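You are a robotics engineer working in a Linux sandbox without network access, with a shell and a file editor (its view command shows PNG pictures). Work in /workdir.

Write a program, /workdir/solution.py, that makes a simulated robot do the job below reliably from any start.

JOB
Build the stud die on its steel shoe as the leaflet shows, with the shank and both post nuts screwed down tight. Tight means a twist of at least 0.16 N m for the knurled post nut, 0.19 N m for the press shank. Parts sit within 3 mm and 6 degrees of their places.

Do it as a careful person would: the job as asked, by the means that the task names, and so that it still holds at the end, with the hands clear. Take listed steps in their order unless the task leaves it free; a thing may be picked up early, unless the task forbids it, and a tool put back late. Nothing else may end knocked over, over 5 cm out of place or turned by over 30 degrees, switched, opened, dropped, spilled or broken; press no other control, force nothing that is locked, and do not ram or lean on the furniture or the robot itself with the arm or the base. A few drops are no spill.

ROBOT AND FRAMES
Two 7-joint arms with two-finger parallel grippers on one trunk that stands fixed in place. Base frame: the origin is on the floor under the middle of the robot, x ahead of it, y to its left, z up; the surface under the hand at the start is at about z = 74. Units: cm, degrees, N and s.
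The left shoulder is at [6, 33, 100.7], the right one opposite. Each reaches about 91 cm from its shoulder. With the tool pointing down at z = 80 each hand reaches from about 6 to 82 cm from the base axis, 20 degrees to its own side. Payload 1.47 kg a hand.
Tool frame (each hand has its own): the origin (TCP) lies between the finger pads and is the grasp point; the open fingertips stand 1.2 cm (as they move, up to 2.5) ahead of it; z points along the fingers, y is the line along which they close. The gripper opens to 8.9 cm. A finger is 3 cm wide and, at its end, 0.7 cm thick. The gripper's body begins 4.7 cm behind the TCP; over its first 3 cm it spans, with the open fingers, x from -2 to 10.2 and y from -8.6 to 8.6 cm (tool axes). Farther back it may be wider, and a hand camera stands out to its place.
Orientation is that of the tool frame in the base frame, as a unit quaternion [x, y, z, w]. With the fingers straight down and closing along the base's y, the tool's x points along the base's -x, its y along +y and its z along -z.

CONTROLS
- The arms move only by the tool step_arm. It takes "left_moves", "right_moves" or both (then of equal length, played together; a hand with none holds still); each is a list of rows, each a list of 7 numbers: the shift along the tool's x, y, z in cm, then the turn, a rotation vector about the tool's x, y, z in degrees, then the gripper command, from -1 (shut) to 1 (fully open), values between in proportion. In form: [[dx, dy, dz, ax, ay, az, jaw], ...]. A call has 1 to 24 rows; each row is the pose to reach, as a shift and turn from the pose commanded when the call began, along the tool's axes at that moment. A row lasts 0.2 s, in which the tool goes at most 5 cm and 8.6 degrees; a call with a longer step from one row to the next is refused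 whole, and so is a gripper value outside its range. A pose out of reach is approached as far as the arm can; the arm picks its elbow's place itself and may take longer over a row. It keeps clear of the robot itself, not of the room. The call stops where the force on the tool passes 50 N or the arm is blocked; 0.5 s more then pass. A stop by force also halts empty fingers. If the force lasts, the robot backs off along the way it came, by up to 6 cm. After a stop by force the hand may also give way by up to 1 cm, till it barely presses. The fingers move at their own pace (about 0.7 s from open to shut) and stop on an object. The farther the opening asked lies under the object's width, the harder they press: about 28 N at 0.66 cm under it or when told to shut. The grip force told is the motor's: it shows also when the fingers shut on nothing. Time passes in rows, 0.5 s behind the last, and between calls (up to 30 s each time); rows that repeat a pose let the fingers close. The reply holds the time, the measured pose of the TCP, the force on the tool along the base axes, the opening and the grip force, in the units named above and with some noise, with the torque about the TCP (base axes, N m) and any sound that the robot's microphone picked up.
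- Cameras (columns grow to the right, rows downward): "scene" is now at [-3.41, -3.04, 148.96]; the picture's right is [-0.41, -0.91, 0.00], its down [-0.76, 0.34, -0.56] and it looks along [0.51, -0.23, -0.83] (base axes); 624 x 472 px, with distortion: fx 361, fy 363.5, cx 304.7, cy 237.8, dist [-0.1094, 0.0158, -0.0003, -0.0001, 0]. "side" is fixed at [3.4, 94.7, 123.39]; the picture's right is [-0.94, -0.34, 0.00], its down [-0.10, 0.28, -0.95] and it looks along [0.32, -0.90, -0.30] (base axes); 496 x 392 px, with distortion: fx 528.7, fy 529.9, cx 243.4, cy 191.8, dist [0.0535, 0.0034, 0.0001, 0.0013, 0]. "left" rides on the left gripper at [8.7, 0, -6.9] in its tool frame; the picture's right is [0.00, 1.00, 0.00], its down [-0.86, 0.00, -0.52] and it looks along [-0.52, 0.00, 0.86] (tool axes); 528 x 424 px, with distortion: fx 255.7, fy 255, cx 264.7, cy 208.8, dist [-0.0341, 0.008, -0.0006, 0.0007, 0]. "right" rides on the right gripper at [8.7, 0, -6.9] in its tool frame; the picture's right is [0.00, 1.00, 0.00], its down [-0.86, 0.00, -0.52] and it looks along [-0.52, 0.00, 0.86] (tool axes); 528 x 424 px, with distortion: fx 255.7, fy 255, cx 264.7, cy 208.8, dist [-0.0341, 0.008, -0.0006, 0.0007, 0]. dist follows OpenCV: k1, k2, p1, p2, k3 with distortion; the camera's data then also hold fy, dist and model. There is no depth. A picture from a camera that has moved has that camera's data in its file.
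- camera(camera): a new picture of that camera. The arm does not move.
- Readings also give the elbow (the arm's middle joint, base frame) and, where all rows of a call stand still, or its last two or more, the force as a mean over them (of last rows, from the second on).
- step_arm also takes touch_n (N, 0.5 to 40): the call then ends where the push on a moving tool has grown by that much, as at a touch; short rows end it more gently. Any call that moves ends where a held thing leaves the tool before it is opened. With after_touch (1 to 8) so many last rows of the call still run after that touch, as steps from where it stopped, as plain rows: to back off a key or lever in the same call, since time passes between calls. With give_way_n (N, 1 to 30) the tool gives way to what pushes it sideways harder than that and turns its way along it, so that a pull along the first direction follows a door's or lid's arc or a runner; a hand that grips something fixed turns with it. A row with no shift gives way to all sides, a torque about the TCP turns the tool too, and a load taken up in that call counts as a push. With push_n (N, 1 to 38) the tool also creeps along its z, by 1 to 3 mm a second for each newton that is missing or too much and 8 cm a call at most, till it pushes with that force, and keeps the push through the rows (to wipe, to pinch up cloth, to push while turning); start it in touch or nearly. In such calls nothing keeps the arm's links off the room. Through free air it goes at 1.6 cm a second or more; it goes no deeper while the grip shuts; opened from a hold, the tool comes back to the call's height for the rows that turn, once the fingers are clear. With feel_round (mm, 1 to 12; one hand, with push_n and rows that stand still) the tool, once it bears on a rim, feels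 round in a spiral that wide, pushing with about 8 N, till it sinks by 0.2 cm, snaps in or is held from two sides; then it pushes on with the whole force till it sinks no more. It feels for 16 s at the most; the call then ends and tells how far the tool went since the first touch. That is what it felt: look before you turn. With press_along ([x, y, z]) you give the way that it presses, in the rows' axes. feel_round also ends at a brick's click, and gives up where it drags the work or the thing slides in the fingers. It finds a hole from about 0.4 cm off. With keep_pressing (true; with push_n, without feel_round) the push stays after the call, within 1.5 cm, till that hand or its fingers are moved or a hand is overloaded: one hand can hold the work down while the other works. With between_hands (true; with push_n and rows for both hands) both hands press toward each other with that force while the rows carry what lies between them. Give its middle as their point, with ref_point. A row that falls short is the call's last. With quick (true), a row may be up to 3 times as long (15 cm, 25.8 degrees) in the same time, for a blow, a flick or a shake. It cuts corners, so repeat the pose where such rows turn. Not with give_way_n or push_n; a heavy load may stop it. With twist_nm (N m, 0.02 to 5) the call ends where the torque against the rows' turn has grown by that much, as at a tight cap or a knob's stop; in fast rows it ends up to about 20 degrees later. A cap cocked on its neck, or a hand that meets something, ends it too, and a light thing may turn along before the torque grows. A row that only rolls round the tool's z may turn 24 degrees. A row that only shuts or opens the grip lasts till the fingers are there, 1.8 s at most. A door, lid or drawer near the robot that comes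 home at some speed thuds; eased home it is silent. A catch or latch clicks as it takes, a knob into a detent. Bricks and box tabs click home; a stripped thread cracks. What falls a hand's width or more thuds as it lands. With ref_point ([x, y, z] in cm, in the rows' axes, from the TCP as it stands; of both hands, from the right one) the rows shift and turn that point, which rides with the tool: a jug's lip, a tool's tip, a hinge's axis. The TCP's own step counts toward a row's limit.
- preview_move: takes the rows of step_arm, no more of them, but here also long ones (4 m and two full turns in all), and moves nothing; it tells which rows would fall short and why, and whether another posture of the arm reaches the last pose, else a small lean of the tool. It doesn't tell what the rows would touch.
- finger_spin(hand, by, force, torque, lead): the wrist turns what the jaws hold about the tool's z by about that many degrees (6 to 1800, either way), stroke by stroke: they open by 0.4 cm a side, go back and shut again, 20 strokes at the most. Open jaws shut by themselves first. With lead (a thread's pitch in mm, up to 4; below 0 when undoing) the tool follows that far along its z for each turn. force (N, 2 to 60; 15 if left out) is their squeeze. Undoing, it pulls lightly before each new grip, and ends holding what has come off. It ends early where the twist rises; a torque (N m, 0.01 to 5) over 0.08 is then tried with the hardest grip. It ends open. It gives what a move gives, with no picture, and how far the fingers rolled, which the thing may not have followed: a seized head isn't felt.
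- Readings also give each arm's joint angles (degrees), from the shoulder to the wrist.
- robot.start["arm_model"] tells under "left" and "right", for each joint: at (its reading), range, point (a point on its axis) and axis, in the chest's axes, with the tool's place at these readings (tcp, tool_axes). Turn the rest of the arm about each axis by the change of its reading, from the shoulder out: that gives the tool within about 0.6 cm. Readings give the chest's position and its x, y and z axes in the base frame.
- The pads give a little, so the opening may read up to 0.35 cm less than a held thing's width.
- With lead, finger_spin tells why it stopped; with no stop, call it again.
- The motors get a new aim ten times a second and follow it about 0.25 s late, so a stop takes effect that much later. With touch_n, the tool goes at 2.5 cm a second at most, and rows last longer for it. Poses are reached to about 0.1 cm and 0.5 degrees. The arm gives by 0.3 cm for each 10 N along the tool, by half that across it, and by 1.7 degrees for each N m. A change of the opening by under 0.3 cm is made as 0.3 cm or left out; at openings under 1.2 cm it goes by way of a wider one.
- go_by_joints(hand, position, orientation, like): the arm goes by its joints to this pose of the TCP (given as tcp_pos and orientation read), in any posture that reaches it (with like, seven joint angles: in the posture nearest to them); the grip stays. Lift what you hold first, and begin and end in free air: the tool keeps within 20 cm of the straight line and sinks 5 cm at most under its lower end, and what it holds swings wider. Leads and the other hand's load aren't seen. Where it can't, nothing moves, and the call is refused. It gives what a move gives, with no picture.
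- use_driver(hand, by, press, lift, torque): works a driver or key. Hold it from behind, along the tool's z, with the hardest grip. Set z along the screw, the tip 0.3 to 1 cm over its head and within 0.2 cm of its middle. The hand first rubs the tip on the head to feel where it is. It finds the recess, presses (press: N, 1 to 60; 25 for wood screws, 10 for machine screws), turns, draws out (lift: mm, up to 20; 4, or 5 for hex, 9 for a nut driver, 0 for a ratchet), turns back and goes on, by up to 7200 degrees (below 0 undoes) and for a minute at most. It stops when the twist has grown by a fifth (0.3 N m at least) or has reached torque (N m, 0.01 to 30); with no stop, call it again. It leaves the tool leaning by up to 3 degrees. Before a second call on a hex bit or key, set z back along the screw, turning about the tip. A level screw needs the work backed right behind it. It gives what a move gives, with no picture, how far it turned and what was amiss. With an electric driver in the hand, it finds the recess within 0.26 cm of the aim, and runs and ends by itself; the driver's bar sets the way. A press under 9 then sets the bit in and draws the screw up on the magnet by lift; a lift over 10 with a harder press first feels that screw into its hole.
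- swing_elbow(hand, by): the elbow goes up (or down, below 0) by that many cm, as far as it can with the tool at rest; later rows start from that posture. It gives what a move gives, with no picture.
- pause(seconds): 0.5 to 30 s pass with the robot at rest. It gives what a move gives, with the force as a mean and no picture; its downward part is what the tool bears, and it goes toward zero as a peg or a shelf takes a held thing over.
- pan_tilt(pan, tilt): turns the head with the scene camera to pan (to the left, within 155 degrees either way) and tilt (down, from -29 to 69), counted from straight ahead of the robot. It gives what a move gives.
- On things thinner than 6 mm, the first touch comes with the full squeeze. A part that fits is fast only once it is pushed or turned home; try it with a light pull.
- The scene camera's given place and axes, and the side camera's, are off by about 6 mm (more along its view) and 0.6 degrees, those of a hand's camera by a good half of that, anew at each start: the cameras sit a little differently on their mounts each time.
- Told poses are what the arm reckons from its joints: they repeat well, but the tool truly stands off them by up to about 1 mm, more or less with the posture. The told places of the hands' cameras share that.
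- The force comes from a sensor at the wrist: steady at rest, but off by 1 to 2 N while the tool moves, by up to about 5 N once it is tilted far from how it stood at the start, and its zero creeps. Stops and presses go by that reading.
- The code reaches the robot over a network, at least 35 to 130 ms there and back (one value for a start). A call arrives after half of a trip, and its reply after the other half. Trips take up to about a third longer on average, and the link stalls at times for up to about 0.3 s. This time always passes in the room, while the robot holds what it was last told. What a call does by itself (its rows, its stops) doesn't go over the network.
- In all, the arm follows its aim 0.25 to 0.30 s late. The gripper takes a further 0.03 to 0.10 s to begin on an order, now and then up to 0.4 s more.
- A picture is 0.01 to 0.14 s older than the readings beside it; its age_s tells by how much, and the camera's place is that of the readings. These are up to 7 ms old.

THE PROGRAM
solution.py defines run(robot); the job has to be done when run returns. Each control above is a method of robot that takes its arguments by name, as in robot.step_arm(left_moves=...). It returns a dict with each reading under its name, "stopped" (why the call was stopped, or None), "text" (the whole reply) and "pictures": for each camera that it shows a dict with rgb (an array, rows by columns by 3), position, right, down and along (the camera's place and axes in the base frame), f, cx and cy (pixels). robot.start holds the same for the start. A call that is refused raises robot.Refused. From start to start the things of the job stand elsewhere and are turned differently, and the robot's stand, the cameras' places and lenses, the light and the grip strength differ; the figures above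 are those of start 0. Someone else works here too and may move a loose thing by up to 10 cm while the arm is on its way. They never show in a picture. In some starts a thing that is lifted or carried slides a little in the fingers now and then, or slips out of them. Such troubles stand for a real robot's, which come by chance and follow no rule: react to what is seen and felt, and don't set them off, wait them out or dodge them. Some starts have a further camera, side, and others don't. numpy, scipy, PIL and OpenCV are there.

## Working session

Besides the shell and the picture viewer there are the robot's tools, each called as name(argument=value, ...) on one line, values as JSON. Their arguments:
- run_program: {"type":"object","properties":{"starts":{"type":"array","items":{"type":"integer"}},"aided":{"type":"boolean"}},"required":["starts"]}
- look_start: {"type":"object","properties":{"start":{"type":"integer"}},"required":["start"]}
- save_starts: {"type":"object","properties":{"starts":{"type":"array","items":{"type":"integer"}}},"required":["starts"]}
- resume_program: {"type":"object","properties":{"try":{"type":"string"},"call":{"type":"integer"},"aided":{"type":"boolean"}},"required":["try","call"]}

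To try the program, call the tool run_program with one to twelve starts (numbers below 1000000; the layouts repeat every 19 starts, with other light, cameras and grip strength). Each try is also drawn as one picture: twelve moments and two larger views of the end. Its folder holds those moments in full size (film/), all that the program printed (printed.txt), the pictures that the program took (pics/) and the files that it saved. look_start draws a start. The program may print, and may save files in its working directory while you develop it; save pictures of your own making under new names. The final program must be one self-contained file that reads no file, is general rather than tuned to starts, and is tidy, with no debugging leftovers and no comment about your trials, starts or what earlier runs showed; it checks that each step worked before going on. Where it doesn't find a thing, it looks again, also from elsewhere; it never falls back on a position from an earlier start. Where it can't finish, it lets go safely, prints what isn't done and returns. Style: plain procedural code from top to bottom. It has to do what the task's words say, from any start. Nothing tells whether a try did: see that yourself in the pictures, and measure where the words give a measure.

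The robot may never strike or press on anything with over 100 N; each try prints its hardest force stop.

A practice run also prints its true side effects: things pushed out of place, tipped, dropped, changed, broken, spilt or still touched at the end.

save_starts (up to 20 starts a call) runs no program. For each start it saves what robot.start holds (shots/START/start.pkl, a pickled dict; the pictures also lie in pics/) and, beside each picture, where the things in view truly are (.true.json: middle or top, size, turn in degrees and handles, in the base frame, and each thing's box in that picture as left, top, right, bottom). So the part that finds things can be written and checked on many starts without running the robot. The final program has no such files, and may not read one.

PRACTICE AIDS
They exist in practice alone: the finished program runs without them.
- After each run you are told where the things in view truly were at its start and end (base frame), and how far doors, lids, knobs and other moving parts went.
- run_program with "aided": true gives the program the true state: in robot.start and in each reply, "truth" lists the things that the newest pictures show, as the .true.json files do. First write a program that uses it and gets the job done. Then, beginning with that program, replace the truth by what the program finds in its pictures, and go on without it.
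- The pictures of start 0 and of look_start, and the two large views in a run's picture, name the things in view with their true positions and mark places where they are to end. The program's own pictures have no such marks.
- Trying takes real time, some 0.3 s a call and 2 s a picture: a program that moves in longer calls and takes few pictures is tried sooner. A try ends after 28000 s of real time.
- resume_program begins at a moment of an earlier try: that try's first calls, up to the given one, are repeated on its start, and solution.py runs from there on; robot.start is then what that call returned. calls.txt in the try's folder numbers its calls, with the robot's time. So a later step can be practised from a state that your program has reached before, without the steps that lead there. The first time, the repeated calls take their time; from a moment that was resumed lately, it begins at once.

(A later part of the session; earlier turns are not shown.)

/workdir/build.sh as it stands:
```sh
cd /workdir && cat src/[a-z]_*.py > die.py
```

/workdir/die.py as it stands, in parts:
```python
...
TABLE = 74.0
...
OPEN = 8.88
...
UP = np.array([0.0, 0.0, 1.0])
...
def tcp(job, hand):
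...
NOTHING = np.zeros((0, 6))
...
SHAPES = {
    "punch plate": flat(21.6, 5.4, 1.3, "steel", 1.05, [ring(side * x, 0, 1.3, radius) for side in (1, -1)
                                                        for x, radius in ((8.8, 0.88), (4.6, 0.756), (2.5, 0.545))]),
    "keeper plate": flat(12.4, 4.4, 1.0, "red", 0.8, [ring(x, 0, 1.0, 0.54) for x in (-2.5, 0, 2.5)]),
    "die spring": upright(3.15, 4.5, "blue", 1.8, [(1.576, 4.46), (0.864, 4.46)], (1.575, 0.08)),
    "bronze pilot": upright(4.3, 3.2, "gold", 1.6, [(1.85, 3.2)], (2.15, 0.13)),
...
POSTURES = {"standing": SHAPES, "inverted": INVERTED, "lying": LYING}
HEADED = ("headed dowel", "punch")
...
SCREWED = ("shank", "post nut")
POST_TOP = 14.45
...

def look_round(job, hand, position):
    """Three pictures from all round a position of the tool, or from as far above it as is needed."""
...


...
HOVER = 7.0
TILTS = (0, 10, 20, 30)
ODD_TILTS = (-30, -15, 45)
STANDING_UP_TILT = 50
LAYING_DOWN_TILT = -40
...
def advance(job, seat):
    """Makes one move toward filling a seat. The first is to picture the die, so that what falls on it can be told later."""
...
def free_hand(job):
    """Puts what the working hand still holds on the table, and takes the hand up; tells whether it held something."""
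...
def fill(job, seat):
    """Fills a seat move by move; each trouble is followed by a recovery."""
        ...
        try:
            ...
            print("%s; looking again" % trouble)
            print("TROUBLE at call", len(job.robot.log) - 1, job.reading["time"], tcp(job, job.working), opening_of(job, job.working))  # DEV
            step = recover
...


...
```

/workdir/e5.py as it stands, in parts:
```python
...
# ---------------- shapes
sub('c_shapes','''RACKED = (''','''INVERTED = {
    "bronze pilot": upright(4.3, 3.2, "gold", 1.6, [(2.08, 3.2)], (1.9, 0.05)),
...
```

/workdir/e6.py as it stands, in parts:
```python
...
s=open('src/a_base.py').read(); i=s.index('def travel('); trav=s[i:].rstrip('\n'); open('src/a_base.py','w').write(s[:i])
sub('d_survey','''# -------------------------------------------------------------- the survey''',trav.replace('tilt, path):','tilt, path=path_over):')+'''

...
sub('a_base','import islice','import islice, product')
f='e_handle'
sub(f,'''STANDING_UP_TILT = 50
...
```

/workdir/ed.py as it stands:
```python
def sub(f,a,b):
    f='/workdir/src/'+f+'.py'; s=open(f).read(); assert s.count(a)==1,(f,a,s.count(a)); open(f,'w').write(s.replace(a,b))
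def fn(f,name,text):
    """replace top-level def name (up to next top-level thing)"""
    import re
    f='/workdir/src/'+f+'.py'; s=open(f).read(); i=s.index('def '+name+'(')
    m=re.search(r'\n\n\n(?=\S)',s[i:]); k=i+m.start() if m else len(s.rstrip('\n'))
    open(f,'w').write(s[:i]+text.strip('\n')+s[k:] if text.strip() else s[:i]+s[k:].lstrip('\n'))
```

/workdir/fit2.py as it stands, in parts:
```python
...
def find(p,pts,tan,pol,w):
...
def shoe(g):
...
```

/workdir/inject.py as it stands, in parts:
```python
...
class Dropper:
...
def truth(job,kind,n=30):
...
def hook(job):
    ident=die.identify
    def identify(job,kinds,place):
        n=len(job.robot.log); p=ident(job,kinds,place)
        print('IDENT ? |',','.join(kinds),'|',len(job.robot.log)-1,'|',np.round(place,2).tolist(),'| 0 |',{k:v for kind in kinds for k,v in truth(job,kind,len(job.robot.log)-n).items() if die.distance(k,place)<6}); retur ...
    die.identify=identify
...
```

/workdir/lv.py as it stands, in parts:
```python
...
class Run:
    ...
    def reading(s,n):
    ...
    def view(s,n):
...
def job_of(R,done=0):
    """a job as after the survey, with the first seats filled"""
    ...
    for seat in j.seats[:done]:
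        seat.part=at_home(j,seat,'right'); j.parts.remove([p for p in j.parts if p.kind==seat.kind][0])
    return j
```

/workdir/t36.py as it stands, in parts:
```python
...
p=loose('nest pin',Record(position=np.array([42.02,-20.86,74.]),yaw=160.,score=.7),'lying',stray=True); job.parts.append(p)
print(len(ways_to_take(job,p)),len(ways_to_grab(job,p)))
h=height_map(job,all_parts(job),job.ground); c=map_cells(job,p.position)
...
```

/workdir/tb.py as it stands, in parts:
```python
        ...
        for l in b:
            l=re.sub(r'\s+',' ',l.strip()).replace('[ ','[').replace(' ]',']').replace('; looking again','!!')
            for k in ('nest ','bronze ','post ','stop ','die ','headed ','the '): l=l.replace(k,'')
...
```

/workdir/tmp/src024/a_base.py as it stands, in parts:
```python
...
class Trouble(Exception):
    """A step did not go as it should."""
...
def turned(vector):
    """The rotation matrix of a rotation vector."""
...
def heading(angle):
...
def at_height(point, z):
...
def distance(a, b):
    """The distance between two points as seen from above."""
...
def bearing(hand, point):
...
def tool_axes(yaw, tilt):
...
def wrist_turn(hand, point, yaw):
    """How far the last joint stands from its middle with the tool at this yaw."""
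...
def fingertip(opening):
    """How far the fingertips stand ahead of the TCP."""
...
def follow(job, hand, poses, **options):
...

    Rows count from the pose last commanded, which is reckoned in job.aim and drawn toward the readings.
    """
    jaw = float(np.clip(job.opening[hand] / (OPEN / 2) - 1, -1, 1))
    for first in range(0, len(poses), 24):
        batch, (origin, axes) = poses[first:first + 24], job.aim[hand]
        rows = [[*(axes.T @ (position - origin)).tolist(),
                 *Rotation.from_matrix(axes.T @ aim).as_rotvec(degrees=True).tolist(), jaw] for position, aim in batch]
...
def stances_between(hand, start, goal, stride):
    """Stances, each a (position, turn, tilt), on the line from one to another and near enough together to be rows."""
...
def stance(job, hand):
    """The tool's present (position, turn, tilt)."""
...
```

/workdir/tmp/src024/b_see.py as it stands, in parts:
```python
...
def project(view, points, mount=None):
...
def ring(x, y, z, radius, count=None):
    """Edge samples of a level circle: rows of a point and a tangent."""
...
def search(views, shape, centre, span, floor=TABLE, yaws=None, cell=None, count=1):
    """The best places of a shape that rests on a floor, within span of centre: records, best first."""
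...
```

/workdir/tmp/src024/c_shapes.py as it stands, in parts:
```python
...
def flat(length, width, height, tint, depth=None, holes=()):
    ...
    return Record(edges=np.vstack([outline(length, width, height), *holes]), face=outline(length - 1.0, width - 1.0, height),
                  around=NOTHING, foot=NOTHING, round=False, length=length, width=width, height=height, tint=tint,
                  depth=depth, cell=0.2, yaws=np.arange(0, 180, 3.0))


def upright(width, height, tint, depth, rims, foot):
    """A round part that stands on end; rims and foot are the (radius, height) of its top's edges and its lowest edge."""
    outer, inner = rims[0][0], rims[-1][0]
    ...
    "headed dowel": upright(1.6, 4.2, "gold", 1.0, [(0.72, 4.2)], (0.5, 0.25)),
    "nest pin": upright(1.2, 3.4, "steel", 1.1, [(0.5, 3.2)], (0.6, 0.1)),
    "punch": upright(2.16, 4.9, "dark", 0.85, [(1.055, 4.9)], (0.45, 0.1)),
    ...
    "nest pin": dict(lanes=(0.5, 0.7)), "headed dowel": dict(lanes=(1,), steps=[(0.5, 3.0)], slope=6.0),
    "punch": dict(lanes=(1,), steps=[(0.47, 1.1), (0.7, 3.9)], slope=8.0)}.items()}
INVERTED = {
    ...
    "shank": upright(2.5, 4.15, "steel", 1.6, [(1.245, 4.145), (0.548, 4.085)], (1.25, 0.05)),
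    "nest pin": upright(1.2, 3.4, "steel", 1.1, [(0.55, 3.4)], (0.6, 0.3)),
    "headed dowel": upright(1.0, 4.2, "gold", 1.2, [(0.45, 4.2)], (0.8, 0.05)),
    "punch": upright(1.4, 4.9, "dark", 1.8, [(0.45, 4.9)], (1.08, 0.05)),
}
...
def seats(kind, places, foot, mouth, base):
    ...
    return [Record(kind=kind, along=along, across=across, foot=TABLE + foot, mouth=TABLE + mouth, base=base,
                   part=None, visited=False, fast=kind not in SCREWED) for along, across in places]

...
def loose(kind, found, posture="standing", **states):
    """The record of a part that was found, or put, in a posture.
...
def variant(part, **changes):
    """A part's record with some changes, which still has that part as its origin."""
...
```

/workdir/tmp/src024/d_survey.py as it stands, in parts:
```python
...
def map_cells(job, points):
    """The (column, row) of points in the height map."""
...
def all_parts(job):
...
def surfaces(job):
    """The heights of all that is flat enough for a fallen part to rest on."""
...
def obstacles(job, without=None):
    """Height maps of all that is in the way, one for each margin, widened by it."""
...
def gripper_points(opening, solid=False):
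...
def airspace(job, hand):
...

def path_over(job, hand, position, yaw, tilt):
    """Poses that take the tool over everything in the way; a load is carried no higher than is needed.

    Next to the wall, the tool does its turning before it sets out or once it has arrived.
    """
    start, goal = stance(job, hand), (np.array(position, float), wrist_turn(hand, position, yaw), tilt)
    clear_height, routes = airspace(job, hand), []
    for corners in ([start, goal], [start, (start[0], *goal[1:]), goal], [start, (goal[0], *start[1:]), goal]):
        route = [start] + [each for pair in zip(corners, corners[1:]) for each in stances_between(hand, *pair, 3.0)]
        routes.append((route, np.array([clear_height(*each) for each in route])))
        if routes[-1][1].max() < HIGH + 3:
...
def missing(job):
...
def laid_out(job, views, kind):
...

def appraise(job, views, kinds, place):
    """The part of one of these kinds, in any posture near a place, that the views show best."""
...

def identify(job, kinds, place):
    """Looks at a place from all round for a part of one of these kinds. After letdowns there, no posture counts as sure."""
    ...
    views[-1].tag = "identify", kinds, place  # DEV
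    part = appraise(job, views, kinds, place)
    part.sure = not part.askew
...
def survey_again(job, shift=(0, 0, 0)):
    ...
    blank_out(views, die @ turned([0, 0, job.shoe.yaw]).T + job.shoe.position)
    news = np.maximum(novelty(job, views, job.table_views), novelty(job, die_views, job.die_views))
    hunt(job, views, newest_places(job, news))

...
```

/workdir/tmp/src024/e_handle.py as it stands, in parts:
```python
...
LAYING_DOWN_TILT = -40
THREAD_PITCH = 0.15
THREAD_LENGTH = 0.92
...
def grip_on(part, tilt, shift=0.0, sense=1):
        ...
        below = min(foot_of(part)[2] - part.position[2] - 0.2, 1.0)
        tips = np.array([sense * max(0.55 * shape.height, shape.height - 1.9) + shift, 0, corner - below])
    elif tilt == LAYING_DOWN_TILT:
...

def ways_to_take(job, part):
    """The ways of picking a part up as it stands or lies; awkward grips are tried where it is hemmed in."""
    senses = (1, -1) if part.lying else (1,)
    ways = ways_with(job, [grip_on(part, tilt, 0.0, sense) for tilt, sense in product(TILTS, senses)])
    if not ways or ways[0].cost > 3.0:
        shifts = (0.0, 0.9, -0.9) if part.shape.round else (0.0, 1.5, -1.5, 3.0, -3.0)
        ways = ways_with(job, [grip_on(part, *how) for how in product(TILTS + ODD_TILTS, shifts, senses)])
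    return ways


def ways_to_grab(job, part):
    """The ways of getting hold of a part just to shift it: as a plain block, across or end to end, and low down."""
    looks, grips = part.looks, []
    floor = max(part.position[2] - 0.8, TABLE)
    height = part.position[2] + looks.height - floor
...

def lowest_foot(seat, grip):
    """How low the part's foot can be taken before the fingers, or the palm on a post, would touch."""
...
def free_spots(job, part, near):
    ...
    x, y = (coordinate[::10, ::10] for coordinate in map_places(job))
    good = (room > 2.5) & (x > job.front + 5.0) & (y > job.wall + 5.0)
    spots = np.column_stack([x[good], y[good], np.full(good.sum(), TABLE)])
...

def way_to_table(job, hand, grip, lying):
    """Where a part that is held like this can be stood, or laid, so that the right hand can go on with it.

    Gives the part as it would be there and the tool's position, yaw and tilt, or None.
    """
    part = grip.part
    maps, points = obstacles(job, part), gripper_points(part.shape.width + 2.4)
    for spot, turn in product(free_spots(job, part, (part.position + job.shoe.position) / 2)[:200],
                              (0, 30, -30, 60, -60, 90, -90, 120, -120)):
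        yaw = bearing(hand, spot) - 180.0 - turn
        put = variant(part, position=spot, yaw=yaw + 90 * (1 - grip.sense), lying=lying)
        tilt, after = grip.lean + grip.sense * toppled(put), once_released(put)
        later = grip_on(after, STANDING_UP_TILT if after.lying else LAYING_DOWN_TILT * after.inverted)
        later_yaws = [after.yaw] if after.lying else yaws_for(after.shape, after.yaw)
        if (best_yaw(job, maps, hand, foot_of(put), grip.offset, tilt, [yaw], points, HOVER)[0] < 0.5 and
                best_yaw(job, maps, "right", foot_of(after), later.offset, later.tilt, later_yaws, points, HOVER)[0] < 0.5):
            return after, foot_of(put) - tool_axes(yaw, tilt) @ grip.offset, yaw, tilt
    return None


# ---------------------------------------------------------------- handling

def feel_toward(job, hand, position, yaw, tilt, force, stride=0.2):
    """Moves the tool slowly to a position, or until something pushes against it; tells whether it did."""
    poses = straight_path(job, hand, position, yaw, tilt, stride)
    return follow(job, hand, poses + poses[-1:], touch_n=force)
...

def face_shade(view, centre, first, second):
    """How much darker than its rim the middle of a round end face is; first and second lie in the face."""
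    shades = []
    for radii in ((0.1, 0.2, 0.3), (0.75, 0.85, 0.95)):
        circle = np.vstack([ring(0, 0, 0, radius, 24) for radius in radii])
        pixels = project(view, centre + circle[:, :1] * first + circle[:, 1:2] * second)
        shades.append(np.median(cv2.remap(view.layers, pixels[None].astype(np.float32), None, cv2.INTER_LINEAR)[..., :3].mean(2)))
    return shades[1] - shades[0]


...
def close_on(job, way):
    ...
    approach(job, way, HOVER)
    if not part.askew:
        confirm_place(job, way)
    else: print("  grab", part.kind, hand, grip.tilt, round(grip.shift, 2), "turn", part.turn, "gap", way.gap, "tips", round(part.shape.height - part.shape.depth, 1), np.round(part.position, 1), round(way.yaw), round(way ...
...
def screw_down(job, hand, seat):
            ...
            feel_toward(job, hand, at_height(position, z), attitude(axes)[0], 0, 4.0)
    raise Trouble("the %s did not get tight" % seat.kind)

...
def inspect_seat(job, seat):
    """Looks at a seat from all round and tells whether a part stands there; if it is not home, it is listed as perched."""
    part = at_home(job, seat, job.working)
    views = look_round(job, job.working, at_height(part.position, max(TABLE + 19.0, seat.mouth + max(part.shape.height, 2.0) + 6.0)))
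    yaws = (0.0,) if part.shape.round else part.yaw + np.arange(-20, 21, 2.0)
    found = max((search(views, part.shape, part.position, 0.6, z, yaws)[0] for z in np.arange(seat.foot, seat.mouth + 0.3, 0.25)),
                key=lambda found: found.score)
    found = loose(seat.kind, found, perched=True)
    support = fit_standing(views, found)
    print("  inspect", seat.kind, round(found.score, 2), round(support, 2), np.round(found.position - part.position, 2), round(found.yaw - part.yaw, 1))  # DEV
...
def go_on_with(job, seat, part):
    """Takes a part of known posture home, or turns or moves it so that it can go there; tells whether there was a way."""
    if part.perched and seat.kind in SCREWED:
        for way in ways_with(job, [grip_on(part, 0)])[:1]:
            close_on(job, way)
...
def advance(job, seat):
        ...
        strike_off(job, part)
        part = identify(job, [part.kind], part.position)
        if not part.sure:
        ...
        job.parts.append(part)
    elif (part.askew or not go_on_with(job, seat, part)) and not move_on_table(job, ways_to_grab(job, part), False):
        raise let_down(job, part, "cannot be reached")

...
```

View /workdir/tmp/m.png

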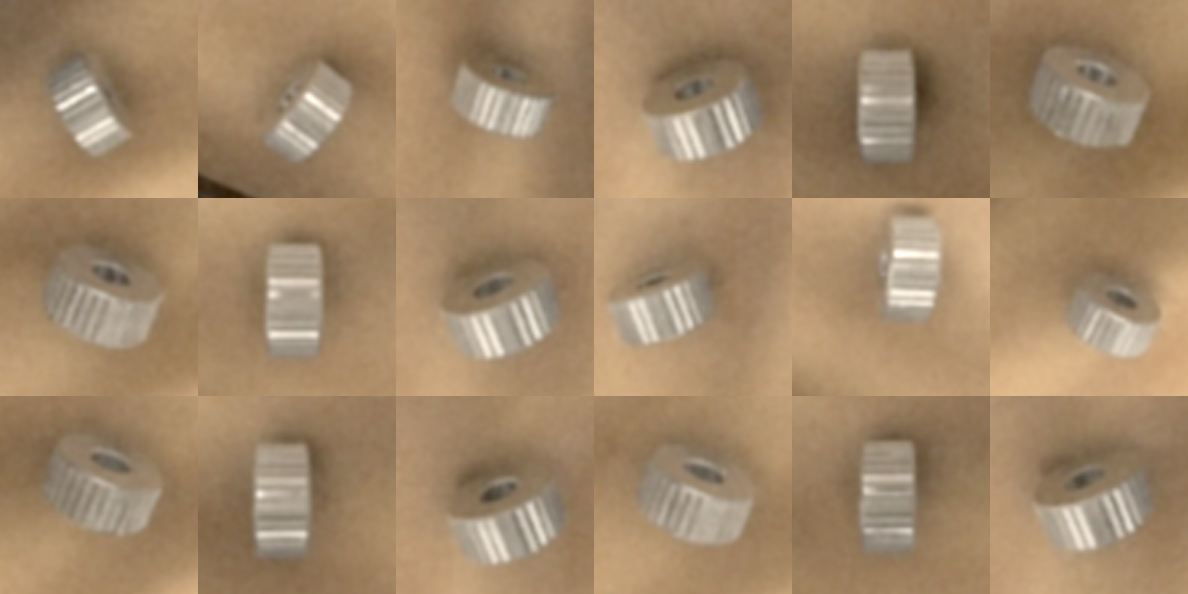

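```bash
cd /workdir; cat > e7.py <<'E'
from ed import *
# lead-in rows, and no wrist flip on the way
sub('a_base','''    Rows count from the pose last commanded, which is reckoned in job.aim and drawn toward the readings.
    """
    jaw = float(np.clip(job.opening[hand] / (OPEN / 2) - 1, -1, 1))
''','''    Rows count from the pose last commanded, which is reckoned in job.aim and drawn toward the readings.
    """
    jaw, (origin, axes) = float(np.clip(job.opening[hand] / (OPEN / 2) - 1, -1, 1)), job.aim[hand]
    turn = Rotation.from_matrix(axes.T @ poses[0][1]).as_rotvec(degrees=True)
    poses = [(origin, axes @ turned(share * turn)) for share in np.linspace(0, 1, int(np.linalg.norm(turn) / 8.5) + 2)[1:-1]] + poses
''')
sub('d_survey','''    Next to the wall, the tool does its turning before it sets out or once it has arrived.
    """
    start, goal = stance(job, hand), (np.array(position, float), wrist_turn(hand, position, yaw), tilt)
    clear_height, routes = airspace(job, hand), []
    for corners in ([start, goal], [start, (start[0], *goal[1:]), goal], [start, (goal[0], *start[1:]), goal]):
        route = [start] + [each for pair in zip(corners, corners[1:]) for each in stances_between(hand, *pair, 3.0)]
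''','''    Next to the wall, the tool does its turning before it sets out or once it has arrived.
    """
    start, goal = stance(job, hand), (np.array(position, float), wrist_turn(hand, position, yaw), tilt)
    clear_height, routes = airspace(job, hand), []
    for corners in ([start, goal], [start, (start[0], *goal[1:]), goal], [start, (goal[0], *start[1:]), goal]):
        route = [start] + [each for pair in zip(corners, corners[1:]) for each in unbent_way(hand, *pair)]
''')
sub('d_survey','''def path_over(job''','''def unbent_way(hand, start, goal):
    """Stances from one to another; a tilted tool is righted to pass the turn at which its wrist would bend backward."""
    if start[1] * goal[1] > 0 or min(start[2], goal[2]) < 25:
        return stances_between(hand, start, goal, 3.0)
    middle = (start[0] + goal[0]) / 2, 0.0, 0.0
    return stances_between(hand, start, middle, 3.0) + stances_between(hand, middle, goal, 3.0)


def path_over(job''')
# shapes
sub('c_shapes','''def upright(width, height, tint, depth, rims, foot):
    """A round part that stands on end; rims and foot are the (radius, height) of its top's edges and its lowest edge."""''',
'''def upright(width, height, tint, depth, rims, foot, clear=1.3):
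    """A round part that stands on end; rims and foot are the (radius, height) of its top's edges and its lowest edge.

    It counts as seen where its score and the share of its edges that is seen add up to clear.
    """''')
sub('c_shapes','''around=NOTHING,
                  round=True, length=width,''','''around=NOTHING, clear=clear,
                  round=True, length=width,''')
sub('c_shapes','''depth=depth, cell=0.2, yaws=np.arange(0, 180, 3.0))''','''depth=depth, clear=1.2, cell=0.2, yaws=np.arange(0, 180, 3.0))''')
sub('c_shapes','''[(0.5, 3.2)], (0.6, 0.1)),''','''[(0.5, 3.2)], (0.6, 0.1), 0.95),''')
sub('c_shapes','''[(0.55, 3.4)], (0.6, 0.3)),''','''[(0.55, 3.4)], (0.6, 0.3), 0.95),''')
sub('c_shapes','''[(0.45, 4.2)], (0.8, 0.05)),''','''[(0.45, 4.2)], (0.8, 0.05), 1.0),''')
sub('c_shapes','''[(0.45, 4.9)], (1.08, 0.05)),''','''[(0.45, 4.9)], (1.08, 0.05), 1.0),
    "post nut": SHAPES["post nut"],''')
sub('c_shapes','''    "punch": dict(lanes=(1,), steps=[(0.47, 1.1), (0.7, 3.9)], slope=8.0)}.items()}''','''    "punch": dict(lanes=(1,), steps=[(0.47, 1.1), (0.7, 3.9)], slope=8.0), "post nut": dict(lanes=(0.3, 0.6), clear=0.5)}.items()}''')
sub('c_shapes','''part=None, visited=False, fast=kind not in SCREWED)''','''part=None, visited=False, fast=kind not in SCREWED, idle_spins=0)''')
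# appraisal
fn('d_survey','appraise','''
def shades_at(view, points):
    """How light some points are in a view."""
    pixels = project(view, points)[None].astype(np.float32)
    return cv2.remap(view.layers, pixels, None, cv2.INTER_LINEAR)[0, :, :3].mean(1)


def is_domed(views, part):
    """Whether a pin's upper end is its domed top, which gleams, and not its evenly shaded foot."""
    disc = np.vstack([ring(0, 0, 3.35, radius, int(70 * radius)) for radius in (0.1, 0.2, 0.3)])[:, :3] + part.position
    return np.mean([shades_at(view, disc).std() for view in views]) > 0.14


def clashes(part, other):
    """Whether a find lies within a part that is known already."""
    apart = part.position - other.position
    return np.linalg.norm(apart) < 1.0 or (other.looks.round and distance(apart, (0, 0)) < other.looks.width / 2
                                           and abs(apart[2]) < other.looks.height - 0.5)


def appraise(job, views, kinds, place, news):
    """The part of one of these kinds, in any posture near a place, that the views and a novelty map show best."""
    heights, finds = surfaces(job), []
    column, row = map_cells(job, place)
    levels = np.unique(heights[max(row - 10, 0):row + 11, max(column - 10, 0):column + 11])
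    in_the_open = cv2.dilate(obstacles(job)[0], np.ones((13, 13)))[row, column] == TABLE
    for kind, (posture, shapes), level in product(kinds, POSTURES.items(), levels):
        span = 1.0 + 0.45 * max(SHAPES[kind].length, SHAPES[kind].height)
        hole = 1.5 if level < TABLE + 2.0 else 1.2
        for above in (-0.5, 0, 0.5, 1.0) if posture == "lying" else (-hole, -0.6, 0, 0.6):
            if kind in shapes and level + above >= TABLE and not (above and in_the_open):
                finds += [loose(kind, found, posture, stray=True, askew=above not in (0, -hole))
                          for found in search(views, shapes[kind], place, span, level + above, count=3)]
    finds = [part for part in finds if not any(clashes(part, other) for other in all_parts(job))]
    part = max(finds, key=lambda part: part.score + 0.15 * part.lying + 0.5 * news.T[tuple(map_cells(job, part.position))])
    support = 0  # DEV
    if part.lying:
        part.askew |= part.score < part.looks.clear
    else:
        floor, support = part.position[2], fit_standing(views, part)
        part.askew |= part.score < 0.5 or part.score + support < part.looks.clear or abs(part.position[2] - floor) > 0.35
        part.position = at_height(part.position, floor)
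        if part.kind == "nest pin":
            part = loose(part.kind, part, "standing" if is_domed(views, part) else "inverted", stray=True, askew=part.askew)
    print("  appraise", part.kind, "lying" if part.lying else "inverted" if part.inverted else "standing", "askew" * int(part.askew), np.round(part.position, 2), round(part.yaw), round(part.score, 2), round(support, 2), [round(max([p.score for p in finds if (p.lying, p.inverted) == key], default=0), 2) for key in ((0, 0), (0, 1), (1, 0))])  # DEV
    return part
''')
sub('d_survey','def identify(job, kinds, place):','def identify(job, kinds, place, news):')
sub('d_survey','part = appraise(job, views, kinds, place)','part = appraise(job, views, kinds, place, news)')
fn('d_survey','hunt','''
def hunt(job, views, news):
    """Looks closely at the places where missing parts may be, likeliest first, and lists what is there."""
    newest = newest_places(job, news)
    leads = [lead for lead in newest if lead[1] > 0.3]
    leads += [(part.position, 0.0) for part in job.struck_off[:-4:-1] if part.kind in missing(job)]
    leads += [(part.position, 0.0) for kind in missing(job) for part in islice(laid_out(job, views, kind), 1) if part.score > 0.55]
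    leads += [lead for lead in newest if 0.12 < lead[1] <= 0.3]
    print("  leads", missing(job), [(np.round(p[:2], 1).tolist(), round(float(s), 2)) for p, s in leads])  # DEV
    doubtful, visited = [], []
    for place, strength in leads:
        if not missing(job) or any(distance(place, other) < 1.0 for other in visited):
            continue
        visited.append(place)
        with suppress(OutOfReach):
            part = identify(job, missing(job), place, news)
            if part.sure:
                job.parts.append(part)
            elif strength > 0.12:
                letdowns = sum(distance(letdown, part.position) < 1.5 for letdown in job.letdowns)
                doubtful.append((strength + part.score - 0.08 * letdowns, part))
    for merit, part in sorted(doubtful, key=lambda find: -find[0]):
        if merit > 0.5 and part.kind in missing(job):
            job.parts.append(part)
''')
sub('d_survey','''    news = np.maximum(novelty(job, views, job.table_views), novelty(job, die_views, job.die_views))
    hunt(job, views, newest_places(job, news))''','''    hunt(job, views, np.maximum(novelty(job, views, job.table_views), novelty(job, die_views, job.die_views)))''')
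sub('e_handle','part = identify(job, [part.kind], part.position)','part = identify(job, [part.kind], part.position, np.zeros(job.ground.shape))')
fn('e_handle','face_shade','''
def face_shade(view, centre, first, second):
    """How much darker than its rim the middle of a round end face is; first and second lie in the face."""
    shades = []
    for radii in ((0.1, 0.2, 0.3), (0.75, 0.85, 0.95)):
        circle = np.vstack([ring(0, 0, 0, radius, 24) for radius in radii])
        shades.append(np.median(shades_at(view, centre + circle[:, :1] * first + circle[:, 1:2] * second)))
    return shades[1] - shades[0]
''')
# grips
sub('e_handle','''        tips = np.array([sense * max(0.55 * shape.height, shape.height - 1.9) + shift, 0, corner - below])''',
'''        from_foot = np.clip(0.55 * shape.height, shape.height - 1.9, shape.height - 0.9)
        tips = np.array([sense * from_foot + shift, 0, corner - below])''')
fn('e_handle','ways_to_take','''
def ways_to_take(job, part):
    """The ways of picking a part up as it stands or lies; awkward grips are tried where it is hemmed in.

    A tilted tool is not shifted so that the lower corner of its pads would miss a small part.
    """
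    senses = (1, -1) if part.lying else (1,)
    ways = ways_with(job, [grip_on(part, tilt, 0.0, sense) for tilt, sense in product(TILTS, senses)])
    if not ways or ways[0].cost > 3.0:
        shifts = (0.0, 0.9, -0.9) if part.shape.round else (0.0, 1.5, -1.5, 3.0, -3.0)
        ways = ways_with(job, [grip_on(part, tilt, shift, sense) for tilt, shift, sense in product(TILTS + ODD_TILTS, shifts, senses)
                               if tilt * shift <= 0 or not part.shape.round])
    return ways
''')
fn('e_handle','ways_to_grab','''
def ways_to_grab(job, part, turns):
    """The ways of getting hold of a part just to shift it: as a plain block, low down, with the tool at these turns to it."""
    looks, grips = part.looks, []
    floor = max(part.position[2] - 0.8, TABLE)
    height = part.position[2] + looks.height - floor
    for turn in turns:
        cos, sin = (1, 0) if looks.round else np.abs(heading(turn)[:2])
        length, width = looks.length * cos + looks.width * sin, looks.length * sin + looks.width * cos
        across = cos > sin and not looks.round
        play = min(0.7 + length / 2, 3.0) if across else 1.35
        for depth in np.arange(height - 0.2, 0.5 * looks.height if part.lying and across else 0.5, -0.35) if width < 6.0 else ():
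            block = variant(part, shape=Record(length=length, width=width, height=height, depth=depth, round=False),
                            position=at_height(part.position, floor), yaw=part.yaw + turn, turn=turn, lying=False, askew=True)
            grips += [grip_on(block, tilt, shift) for tilt, shift in product((0, 15, 30, -15), np.linspace(-play, play, 9))
                      if tilt * shift <= 0]
    return ways_with(job, grips) if grips else []
''')
sub('e_handle','''    elif (part.askew or not go_on_with(job, seat, part)) and not move_on_table(job, ways_to_grab(job, part), False):
        raise let_down(job, part, "cannot be reached")''','''    elif part.askew or not go_on_with(job, seat, part):
        if not any(move_on_table(job, ways_to_grab(job, part, turns), False) for turns in GRABBING_TURNS):
            raise let_down(job, part, "cannot be reached")''')
sub('e_handle','''THREAD_PITCH = 0.15''','''GRABBING_TURNS = ((0, 90), (20, 160, 65, 115), (35, 145, 10, 170))
THREAD_PITCH = 0.15''')
fn('e_handle','lowest_foot','''
def tips_over_foot(grip, tilt):
    """How far the lowest corner of the fingers is above the held part's foot, with the tool at this tilt."""
    axes = tool_axes(0, tilt)
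    return axes[2, 2] * fingertip(grip.part.shape.width) - 1.6 * abs(axes[2, 0]) - (axes @ grip.offset)[2]


def lowest_foot(seat, grip):
    """How low the part's foot can be taken before the fingers, or the palm on a post, would touch."""
    floor = TABLE + {"punch": 10.8, "headed dowel": 12.8}.get(seat.kind, 2.5)
    lowest = max(seat.foot, floor + 0.12 - tips_over_foot(grip, grip.lean))
    tcp_over_foot = -(tool_axes(0, grip.lean) @ grip.offset)[2]
    return max(lowest, TABLE + POST_TOP - 4.15 - tcp_over_foot) if seat.base == "posts" else lowest
''')
fn('e_handle','way_to_table','''
def way_to_table(job, hand, grip, lying):
    """Where a part that is held like this can be stood, or laid, and best so that the right hand can go on with it.

    Gives the part as it would be there and the tool's position, yaw and tilt, or None.
    """
    part, best = grip.part, (np.inf, None)
    maps, points = obstacles(job, part), gripper_points(part.shape.width + 2.4)
    for spot, turn in product(free_spots(job, part, (part.position + job.shoe.position) / 2)[:200],
                              (0, 30, -30, 60, -60, 90, -90, 120, -120)):
        yaw = bearing(hand, spot) - 180.0 - turn
        put = variant(part, position=spot, yaw=yaw + 90 * (1 - grip.sense), lying=lying)
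        tilt, after, foot = grip.lean + grip.sense * toppled(put), once_released(put), foot_of(put)
        foot = at_height(foot, max(foot[2], TABLE + 0.15 - tips_over_foot(grip, tilt)))
        cost = best_yaw(job, maps, hand, foot, grip.offset, tilt, [yaw], points, HOVER)[0]
        if cost < best[0]:
            later = grip_on(after, STANDING_UP_TILT if after.lying else LAYING_DOWN_TILT * after.inverted)
            later_yaws = [after.yaw] if after.lying else yaws_for(after.shape, after.yaw)
            cost = max(cost, min(best_yaw(job, maps, "right", foot_of(after), later.offset, later.tilt, later_yaws, points, HOVER)[0], 2.0))
            if cost < best[0]:
                best = cost, (after, foot - tool_axes(yaw, tilt) @ grip.offset, yaw, tilt)
        if best[0] < 0.5:
            break
    return best[1]
''')
sub('e_handle','(y > job.wall + 5.0)','(y > job.wall + 12.0)')
sub('e_handle','''    if not part.askew:
        confirm_place(job, way)''','''    if not part.askew and grip.tilt > -20:
        confirm_place(job, way)''')
sub('e_handle','''    raise Trouble("the %s did not get tight" % seat.kind)''','''    seat.idle_spins += 1
    raise Trouble("the %s did not get tight" % seat.kind)''')
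sub('e_handle','''    found = loose(seat.kind, found, perched=True)
''','''    found = loose(seat.kind, found, "inverted" if seat.idle_spins % 2 and seat.kind == "post nut" else "standing", perched=True)
''')
sub('e_handle','''    if part.perched and seat.kind in SCREWED:
        for way''','''    if part.perched and seat.kind in SCREWED and not part.inverted:
        for way''')
E
python e7.py && sh build.sh && python -c "import die" && sed -i 's/def identify(job,kinds,place):/def identify(job,kinds,place,news):/; s/p=ident(job,kinds,place)/p=ident(job,kinds,place,news)/' inject.py && time python t36.py 2>&1 | tail -2
```

```text
                                       ~~~~~~~~~~~~^^^^^^^
TypeError: ways_to_grab() missing 1 required positional argument: 'turns'
real	0m13.811s
user	0m13.455s
sys	0m0.610s
```

```bash
cd /workdir; cat > e8.py <<'E'
from ed import *
sub('c_shapes','idle_spins=0)','spun_idle=False)')
sub('e_handle','''    seat.idle_spins += 1
''','''    seat.spun_idle = True
''')
sub('e_handle','''    found = loose(seat.kind, found, "inverted" if seat.idle_spins % 2 and seat.kind == "post nut" else "standing", perched=True)
''','''    found = loose(seat.kind, found, "inverted" if seat.spun_idle and seat.kind == "post nut" else "standing", perched=True)
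    seat.spun_idle = False
''')
sub('e_handle','''    """Looks at a seat from all round and tells whether a part stands there; if it is not home, it is listed as perched."""''',
'''    """Looks at a seat from all round and tells whether a part stands there; if it is not home, it is listed as perched.

    A nut that has just been spun without getting tight is taken to be upside down.
    """''')
E
python e8.py; sh build.sh; cat > t36.py <<'E'
import lv,die,cv2,time
from dv import *
R=lv.Run('024_start105'); job=lv.job_of(R,5); job.working='right'
def test(job,p):
    job.parts.append(p); t=time.time()
    W=ways_to_take(job,p); print('take',len(W),[(round(w.cost,1),w.grip.tilt,w.grip.shift,w.gap) for w in W[:3]],round(time.time()-t,1))
    for turns in GRABBING_TURNS:
        t=time.time(); W=ways_to_grab(job,p,turns); print(turns,len(W),[(round(w.cost,1),w.grip.part.turn,w.grip.tilt,round(w.grip.shift,1),w.gap) for w in W[:3]],round(time.time()-t,1))
    job.parts.remove(p)
L=lambda k,p,y,post='lying':loose(k,Record(position=np.array(p,float),yaw=float(y),score=.7),post,stray=True)
test(job,L('nest pin',(42.02,-20.86,74),160))
R=lv.Run('024_start109'); job=lv.job_of(R,6); job.working='right'
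test(job,L('nest pin',(43.4,-30.7,76.5),150)); test(job,L('nest pin',(42.7,-31.2,76.5),128))
R=lv.Run('024_start104'); job=lv.job_of(R,6); job.working='right'
for k in ('nest pin','post nut'):
    p=L(k,(60,-29,74),0,'inverted'); job.parts.append(p)
    T=ways_with(job,[grip_on(p,LAYING_DOWN_TILT)]); t=time.time(); r=way_to_table(job,T[0].hand,T[0].grip,True); print(r[0].position,r[1:],time.time()-t); job.parts.remove(p)
    p=r[0]; job.parts.append(p); T=ways_with(job,[grip_on(p,50)]); print([w.cost for w in T])
    if not T or T[0].cost>5:
        T=ways_to_take(job,p); r=way_to_table(job,T[0].hand,T[0].grip,True); job.parts.remove(p); p=r[0]; job.parts.append(p); T=ways_with(job,[grip_on(p,50)]); print([w.cost for w in T])
    r=way_to_table(job,T[0].hand,T[0].grip,False); print(r[0].position,r[1:]); job.parts.remove(p)
E
python t36.py
```

```text
take 0 [] 0.3
(0, 90) 0 [] 1.3
(20, 160, 65, 115) 54 [(np.float64(1.1), 20, 0, np.float64(0.0), 2.4), (np.float64(1.6), 20, 0, np.float64(0.0), 2.4), (np.float64(2.0), 20, 0, np.float64(0.0), 2.4)] 2.2
(35, 145, 10, 170) 4 [(np.float64(4.8), 10, 0, np.float64(0.0), 0.7), (np.float64(5.3), 10, 0, np.float64(0.0), 0.7), (np.float64(5.7), 10, 0, np.float64(0.0), 0.7)] 2.2Traceback (most recent call last):
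  File "/workdir/t36.py", line 11, in <module>
    test(job,L('nest pin',(42.02,-20.86,74),160))
    ~~~~^^^^^^^^^^^^^^^^^^^^^^^^^^^^^^^^^^^^^^^^^
  File "/workdir/t36.py", line 9, in test
    job.parts.remove(p)
    ~~~~~~~~~~~~~~~~^^^
ValueError: The truth value of an array with more than one element is ambiguous. Use a.any() or a.all()
```

```bash
cd /workdir; sed -i 's/job.parts.remove(p)/job.parts.pop()/g' t36.py; sed -i 's/j.parts.remove(\[p for p in j.parts if p.kind==seat.kind\]\[0\])/j.parts.pop([p.kind for p in j.parts].index(seat.kind))/' lv.py; python t36.py 2>&1 | sed 's/np.float64//g' | tail -n +5
```

```text
take 12 [((4.7), -30, 0.0, 1.3), ((5.2), 45, 0.0, 1.3), ((5.2), -30, 0.0, 0.7)] 0.2
(0, 90) 0 [] 1.7
(20, 160, 65, 115) 26 [((5.6), 20, -15, (0.0), 2.4), ((5.8), 20, 0, (-1.9), 2.4), ((6.1), 20, -15, (0.0), 1.3)] 3.2
(35, 145, 10, 170) 10 [((5.8), 10, 0, (-2.5), 2.4), ((6.4), 10, 0, (-2.5), 2.4), ((6.8), 10, 0, (-2.5), 1.3)] 3.0
take 0 [] 0.2
(0, 90) 0 [] 1.6
(20, 160, 65, 115) 0 [] 3.1
(35, 145, 10, 170) 6 [((9.1), 35, 0, (-2.4), 2.4), ((9.6), 35, 0, (-2.4), 2.4), ((10.1), 35, 0, (-2.4), 1.3)] 3.0
[ 54.03 -42.93  74.  ] (array([ 55.001, -41.839,  77.071]), (-311.68108516317443), 50.0) 0.8974609375
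[(4.937175612851042), (5.937175612851042)]
[ 60.03 -28.93  74.  ] (array([ 61.409, -30.951,  77.802]), (-235.69212953911332), -40.0)
[ 60.03 -30.93  74.  ] (array([ 58.671, -28.771,  77.063]), (-237.8059543588358), 50.0) 0.6855120658874512
[(4.693442960150273), (5.693442960150273)]
[ 60.03 -28.93  74.  ] (array([ 60.168, -30.764,  77.101]), (-265.69212953911335), -40.0)
```

```bash
cd /workdir; cat > flip2.py <<'E'
"""dev: turns a nut and a pin over unknown to the program, and lays a dowel and a punch down"""
import numpy as np, die, traceback
from die import *
import inject
def hook(job):
    ident=die.identify
    def identify(job,kinds,place,news):
        n=len(job.robot.log); p=ident(job,kinds,place,news)
        print('IDENT ? |',','.join(kinds),'|',len(job.robot.log)-1,'|',np.round(place,2).tolist(),'| 0 |',{k:v for kind in kinds for k,v in inject.truth(job,kind,len(job.robot.log)-n).items() if die.distance(k,place)<6}); return p
    die.identify=identify
    def mine(kind): return max((p for p in job.parts if p.kind==kind),key=lambda p:p.stray)
    for kind in ('post nut','nest pin','headed dowel','punch'):
        seat=[s for s in job.seats if s.kind==kind][0]
        print(kind,job.reading['time'],'call',len(job.robot.log)-1)
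        job.struck_off,job.tried,job.letdowns=[],[],[]
        try:
            job.die_views=look_round(job, job.working, at_height(job.shoe.position, TABLE + 24.0))
            p=mine(kind)
            if kind!='post nut': assert move_on_table(job,ways_to_take(job,p),False); p=mine(kind)
            if kind in HEADED:
                assert move_on_table(job,ways_with(job,[grip_on(p,-40)]),True); mine(kind).unsettled=True
            else: p.inverted=True; p.stray=True; p.turn=180.0
            step=advance
            for _ in range(10):
                try:
                    p=[p for p in job.parts if p.kind==kind and p.stray]
                    if p and not (p[0].lying or p[0].inverted or p[0].unsettled or p[0].askew): break
                    step(job,seat); step=advance
                except Trouble as t: print(t,'; looking again'); print('TROUBLE at call',len(job.robot.log)-1,tcp(job,job.working)); step=recover
            print('FLIPPED'); mine(kind).unsettled=True
            if kind in HEADED: advance(job,seat)
            else:
                views=job.die_views; look=die.look_round
                die.look_round=lambda *a:(setattr(die,'look_round',look),views)[1]
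                fill(job,seat)
        except Exception as e:
            print('GAVE UP',kind,repr(e),'; looking again'); print(traceback.format_exc()[-400:]); free_hand(job)
def run(tape):
    die.MOVES_PER_SEAT=14; die.HOOK=hook; die.run(tape)
E
cat > solution.py <<'E'
import sys; sys.path.insert(0,'/workdir')
import rec, die, flip2
def run(robot):
    rec.play(robot, flip2.run)
E
```

```text
(no output)
```

run_program(starts=[92,93,95,96], aided=true)

```text
start 92: the program ran to its end; ended at 795 s after 286 calls; force stops 0; side effects: none; picture: runs/025_start92/film.png
truly, at the start (base frame, cm): bronze pilot middle [72.8, 15.5, 75.6], turned 12.0 degrees; nest pin middle [52.0, 27.0, 76.0], turned -90.0 degrees; nest pin middle [52.0, 23.0, 76.0], turned -90.0 degrees; nest pin middle [52.0, 19.0, 76.0], turned -90.0 degrees; nest pin middle [52.0, 15.0, 76.0], turned -90.0 degrees; punch plate middle [38.8, -14.3, 76.1], turned -91.0 degrees; keeper plate middle [43.2, -39.9, 74.5], turned 10.0 degrees; anvil middle [37.8, 26.8, 75.3], turned 101.0 degrees; stop collar middle [38.4, 19.4, 75.3], turned -164.0 degrees; die spring middle [54.3, -41.3, 76.2], turned 19.0 degrees; punch middle [56.0, 27.0, 76.7], turned -90.0 degrees; headed dowel middle [56.0, 19.0, 76.4], turned -90.0 degrees; anvil middle [43.3, 7.0, 75.3], turned 112.0 degrees; stop collar middle [54.9, 4.6, 75.3], turned -56.0 degrees; die spring middle [39.3, -32.1, 76.2], turned 84.0 degrees; punch middle [56.0, 23.0, 76.7], turned -90.0 degrees
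truly, at the end (base frame, cm): bronze pilot middle [72.8, 15.5, 75.6], turned 12.0 degrees; nest pin middle [52.0, 27.0, 76.0], turned -90.0 degrees; nest pin middle [46.9, -6.2, 77.0], turned -70.0 degrees; nest pin middle [52.0, 19.0, 76.0], turned -90.0 degrees; nest pin middle [52.0, 15.0, 76.0], turned -90.0 degrees; punch plate middle [38.8, -14.3, 76.1], turned -91.0 degrees; keeper plate middle [43.2, -39.9, 74.5], turned 10.0 degrees; anvil middle [37.8, 26.8, 75.3], turned 101.0 degrees; stop collar middle [38.4, 19.4, 75.3], turned -164.0 degrees; die spring middle [54.3, -41.3, 76.2], turned 19.0 degrees; punch middle [49.0, 6.9, 76.4], turned -51.0 degrees; headed dowel middle [56.0, 19.0, 76.4], turned -90.0 degrees; anvil middle [43.3, 7.0, 75.3], turned 112.0 degrees; stop collar middle [54.9, 4.6, 75.3], turned -56.0 degrees; die spring middle [39.3, -32.1, 76.2], turned 84.0 degrees; punch middle [56.0, 23.0, 76.7], turned -90.0 degrees
0 slips 0 injected 2 troubles GAVE UP punch Trouble('the punch was not gripped') ; looking again / die.Trouble: the punch was not gripped / Not fitted: anvil, anvil, bronze pilot, nest pin, nest pin, nest pin,

start 93: the program ran to its end; ended at 726 s after 263 calls; force stops 0; side effects: none; picture: runs/025_start93/film.png
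truly, at the start (base frame, cm): bronze pilot middle [45.8, 3.4, 75.6], turned -163.0 degrees; nest pin middle [62.0, 27.0, 76.0], turned -90.0 degrees; nest pin middle [62.0, 23.0, 76.0], turned -90.0 degrees; nest pin middle [62.0, 19.0, 76.0], turned -90.0 degrees; nest pin middle [62.0, 15.0, 76.0], turned -90.0 degrees; punch plate middle [46.4, -15.9, 76.1], turned -85.0 degrees; keeper plate middle [65.5, -45.4, 74.5], turned -162.0 degrees; anvil middle [49.6, 34.9, 75.3], turned 88.0 degrees; stop collar middle [49.2, 24.5, 75.3], turned 155.0 degrees; die spring middle [50.7, -47.5, 76.2], turned 128.0 degrees; punch middle [66.0, 27.0, 76.7], turned -90.0 degrees; headed dowel middle [66.0, 19.0, 76.4], turned -90.0 degrees; anvil middle [60.4, 33.0, 75.3], turned -162.0 degrees; stop collar middle [77.8, 13.2, 75.3], turned 98.0 degrees; die spring middle [49.3, -41.2, 76.2], turned -91.0 degrees; punch middle [66.0, 23.0, 76.7], turned -90.0 degrees
truly, at the end (base frame, cm): bronze pilot middle [45.8, 3.4, 75.6], turned -163.0 degrees; nest pin middle [56.9, -6.2, 77.0], turned 64.0 degrees; nest pin middle [62.0, 23.0, 76.0], turned -90.0 degrees; nest pin middle [62.0, 19.0, 76.0], turned -90.0 degrees; nest pin middle [62.0, 15.0, 76.0], turned -90.0 degrees; punch plate middle [46.4, -15.9, 76.1], turned -85.0 degrees; keeper plate middle [65.5, -45.4, 74.5], turned -162.0 degrees; anvil middle [49.6, 34.9, 75.3], turned 88.0 degrees; stop collar middle [49.2, 24.5, 75.3], turned 155.0 degrees; die spring middle [50.7, -47.5, 76.2], turned 128.0 degrees; punch middle [66.0, 27.0, 76.7], turned -90.0 degrees; headed dowel middle [48.9, 11.5, 74.7], turned -95.0 degrees; anvil middle [60.4, 33.0, 75.3], turned -162.0 degrees; stop collar middle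 [77.8, 13.2, 75.3], turned 98.0 degrees; die spring middle [49.3, -41.2, 76.2], turned -91.0 degrees; punch middle [54.0, 10.3, 74.9], turned -95.0 degrees
0 slips 0 injected 3 troubles GAVE UP headed dowel Trouble('the headed dowel was not gripped') ; loo / die.Trouble: the headed dowel was not gripped / GAVE UP punch Trouble('the punch was not gripped') ; looking again / die.Trouble: the punch was not gripped / Not fitted: anvil, anvil, bronze pilot, nest pin, nest pin, nest pin,

start 95: the program ran to its end; ended at 779 s after 280 calls; force stops 0; side effects: none; picture: runs/025_start95/film.png
truly, at the start (base frame, cm): bronze pilot middle [36.5, -0.9, 75.6], turned 69.0 degrees; nest pin middle [52.0, 7.0, 76.0], turned -90.0 degrees; nest pin middle [52.0, 3.0, 76.0], turned -90.0 degrees; nest pin middle [52.0, -1.0, 76.0], turned -90.0 degrees; nest pin middle [52.0, -5.0, 76.0], turned -90.0 degrees; punch plate middle [35.9, -27.3, 76.1], turned -80.0 degrees; keeper plate middle [37.9, -61.1, 74.5], turned -116.0 degrees; anvil middle [34.2, -7.3, 75.3], turned 154.0 degrees; stop collar middle [60.8, -22.7, 75.3], turned -19.0 degrees; die spring middle [53.3, -50.2, 76.2], turned -16.0 degrees; punch middle [56.0, 7.0, 76.7], turned -90.0 degrees; headed dowel middle [56.0, -1.0, 76.4], turned -90.0 degrees; anvil middle [40.4, 15.2, 75.3], turned 163.0 degrees; stop collar middle [36.4, 9.3, 75.3], turned -175.0 degrees; die spring middle [59.8, -28.4, 76.2], turned -134.0 degrees; punch middle [56.0, 3.0, 76.7], turned -90.0 degrees
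truly, at the end (base frame, cm): bronze pilot middle [36.5, -0.9, 75.6], turned 69.0 degrees; nest pin middle [46.9, -26.2, 77.0], turned -173.0 degrees; nest pin middle [52.0, 3.0, 76.0], turned -90.0 degrees; nest pin middle [52.0, -1.0, 76.0], turned -90.0 degrees; nest pin middle [52.0, -5.0, 76.0], turned -90.0 degrees; punch plate middle [35.9, -27.3, 76.1], turned -80.0 degrees; keeper plate middle [37.9, -61.1, 74.5], turned -116.0 degrees; anvil middle [34.2, -7.3, 75.3], turned 154.0 degrees; stop collar middle [60.8, -22.7, 75.3], turned -19.0 degrees; die spring middle [53.3, -50.2, 76.2], turned -16.0 degrees; punch middle [53.1, -12.9, 76.4], turned -137.0 degrees; headed dowel middle [43.1, -11.0, 76.1], turned 102.0 degrees; anvil middle [40.4, 15.2, 75.3], turned 163.0 degrees; stop collar middle [36.4, 9.3, 75.3], turned -175.0 degrees; die spring middle [59.8, -28.4, 76.2], turned -134.0 degrees; punch middle [56.0, 3.0, 76.7], turned -90.0 degrees
0 slips 0 injected 2 troubles GAVE UP punch Trouble('the punch was not gripped') ; looking again / die.Trouble: the punch was not gripped / Not fitted: anvil, anvil, bronze pilot, nest pin, nest pin, nest pin,

start 96: the program ran to its end; ended at 1169 s after 328 calls; force stops 0; side effects: none; picture: runs/025_start96/film.png
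truly, at the start (base frame, cm): bronze pilot middle [63.1, 15.2, 75.6], turned -65.0 degrees; nest pin middle [52.0, 17.0, 76.0], turned -90.0 degrees; nest pin middle [52.0, 13.0, 76.0], turned -90.0 degrees; nest pin middle [52.0, 9.0, 76.0], turned -90.0 degrees; nest pin middle [52.0, 5.0, 76.0], turned -90.0 degrees; punch plate middle [35.4, -20.5, 76.1], turned -85.0 degrees; keeper plate middle [47.4, -48.2, 74.5], turned -21.0 degrees; anvil middle [41.8, 1.2, 75.3], turned -174.0 degrees; stop collar middle [51.7, -3.3, 75.3], turned 128.0 degrees; die spring middle [62.3, -26.7, 76.2], turned -145.0 degrees; punch middle [56.0, 17.0, 76.7], turned -90.0 degrees; headed dowel middle [56.0, 9.0, 76.4], turned -90.0 degrees; anvil middle [60.9, -8.6, 75.3], turned -68.0 degrees; stop collar middle [37.1, 15.4, 75.3], turned -129.0 degrees; die spring middle [40.9, -37.7, 76.2], turned -34.0 degrees; punch middle [56.0, 13.0, 76.7], turned -90.0 degrees
truly, at the end (base frame, cm): bronze pilot middle [63.1, 15.2, 75.6], turned -65.0 degrees; nest pin middle [52.0, 17.0, 76.0], turned -90.0 degrees; nest pin middle [46.9, -16.2, 77.0], turned 13.0 degrees; nest pin middle [52.0, 9.0, 76.0], turned -90.0 degrees; nest pin middle [52.0, 5.0, 76.0], turned -90.0 degrees; punch plate middle [35.4, -20.5, 76.1], turned -85.0 degrees; keeper plate middle [47.4, -48.2, 74.5], turned -21.0 degrees; anvil middle [41.8, 1.2, 75.3], turned -174.0 degrees; stop collar middle [51.7, -3.3, 75.3], turned 128.0 degrees; die spring middle [62.3, -26.7, 76.2], turned -145.0 degrees; punch middle [56.0, 17.0, 76.7], turned -90.0 degrees; headed dowel middle [63.0, -17.0, 76.1], turned -169.0 degrees; anvil middle [60.9, -8.6, 75.3], turned -68.0 degrees; stop collar middle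 [37.1, 15.4, 75.3], turned -129.0 degrees; die spring middle [40.9, -37.7, 76.2], turned -34.0 degrees; punch middle [42.9, 9.1, 76.4], turned -112.0 degrees
0 slips 0 injected 2 troubles GAVE UP punch Trouble('the punch was not gripped') ; looking again / die.Trouble: the punch was not gripped / Not fitted: anvil, anvil, bronze pilot, nest pin, nest pin, nest pin,
```

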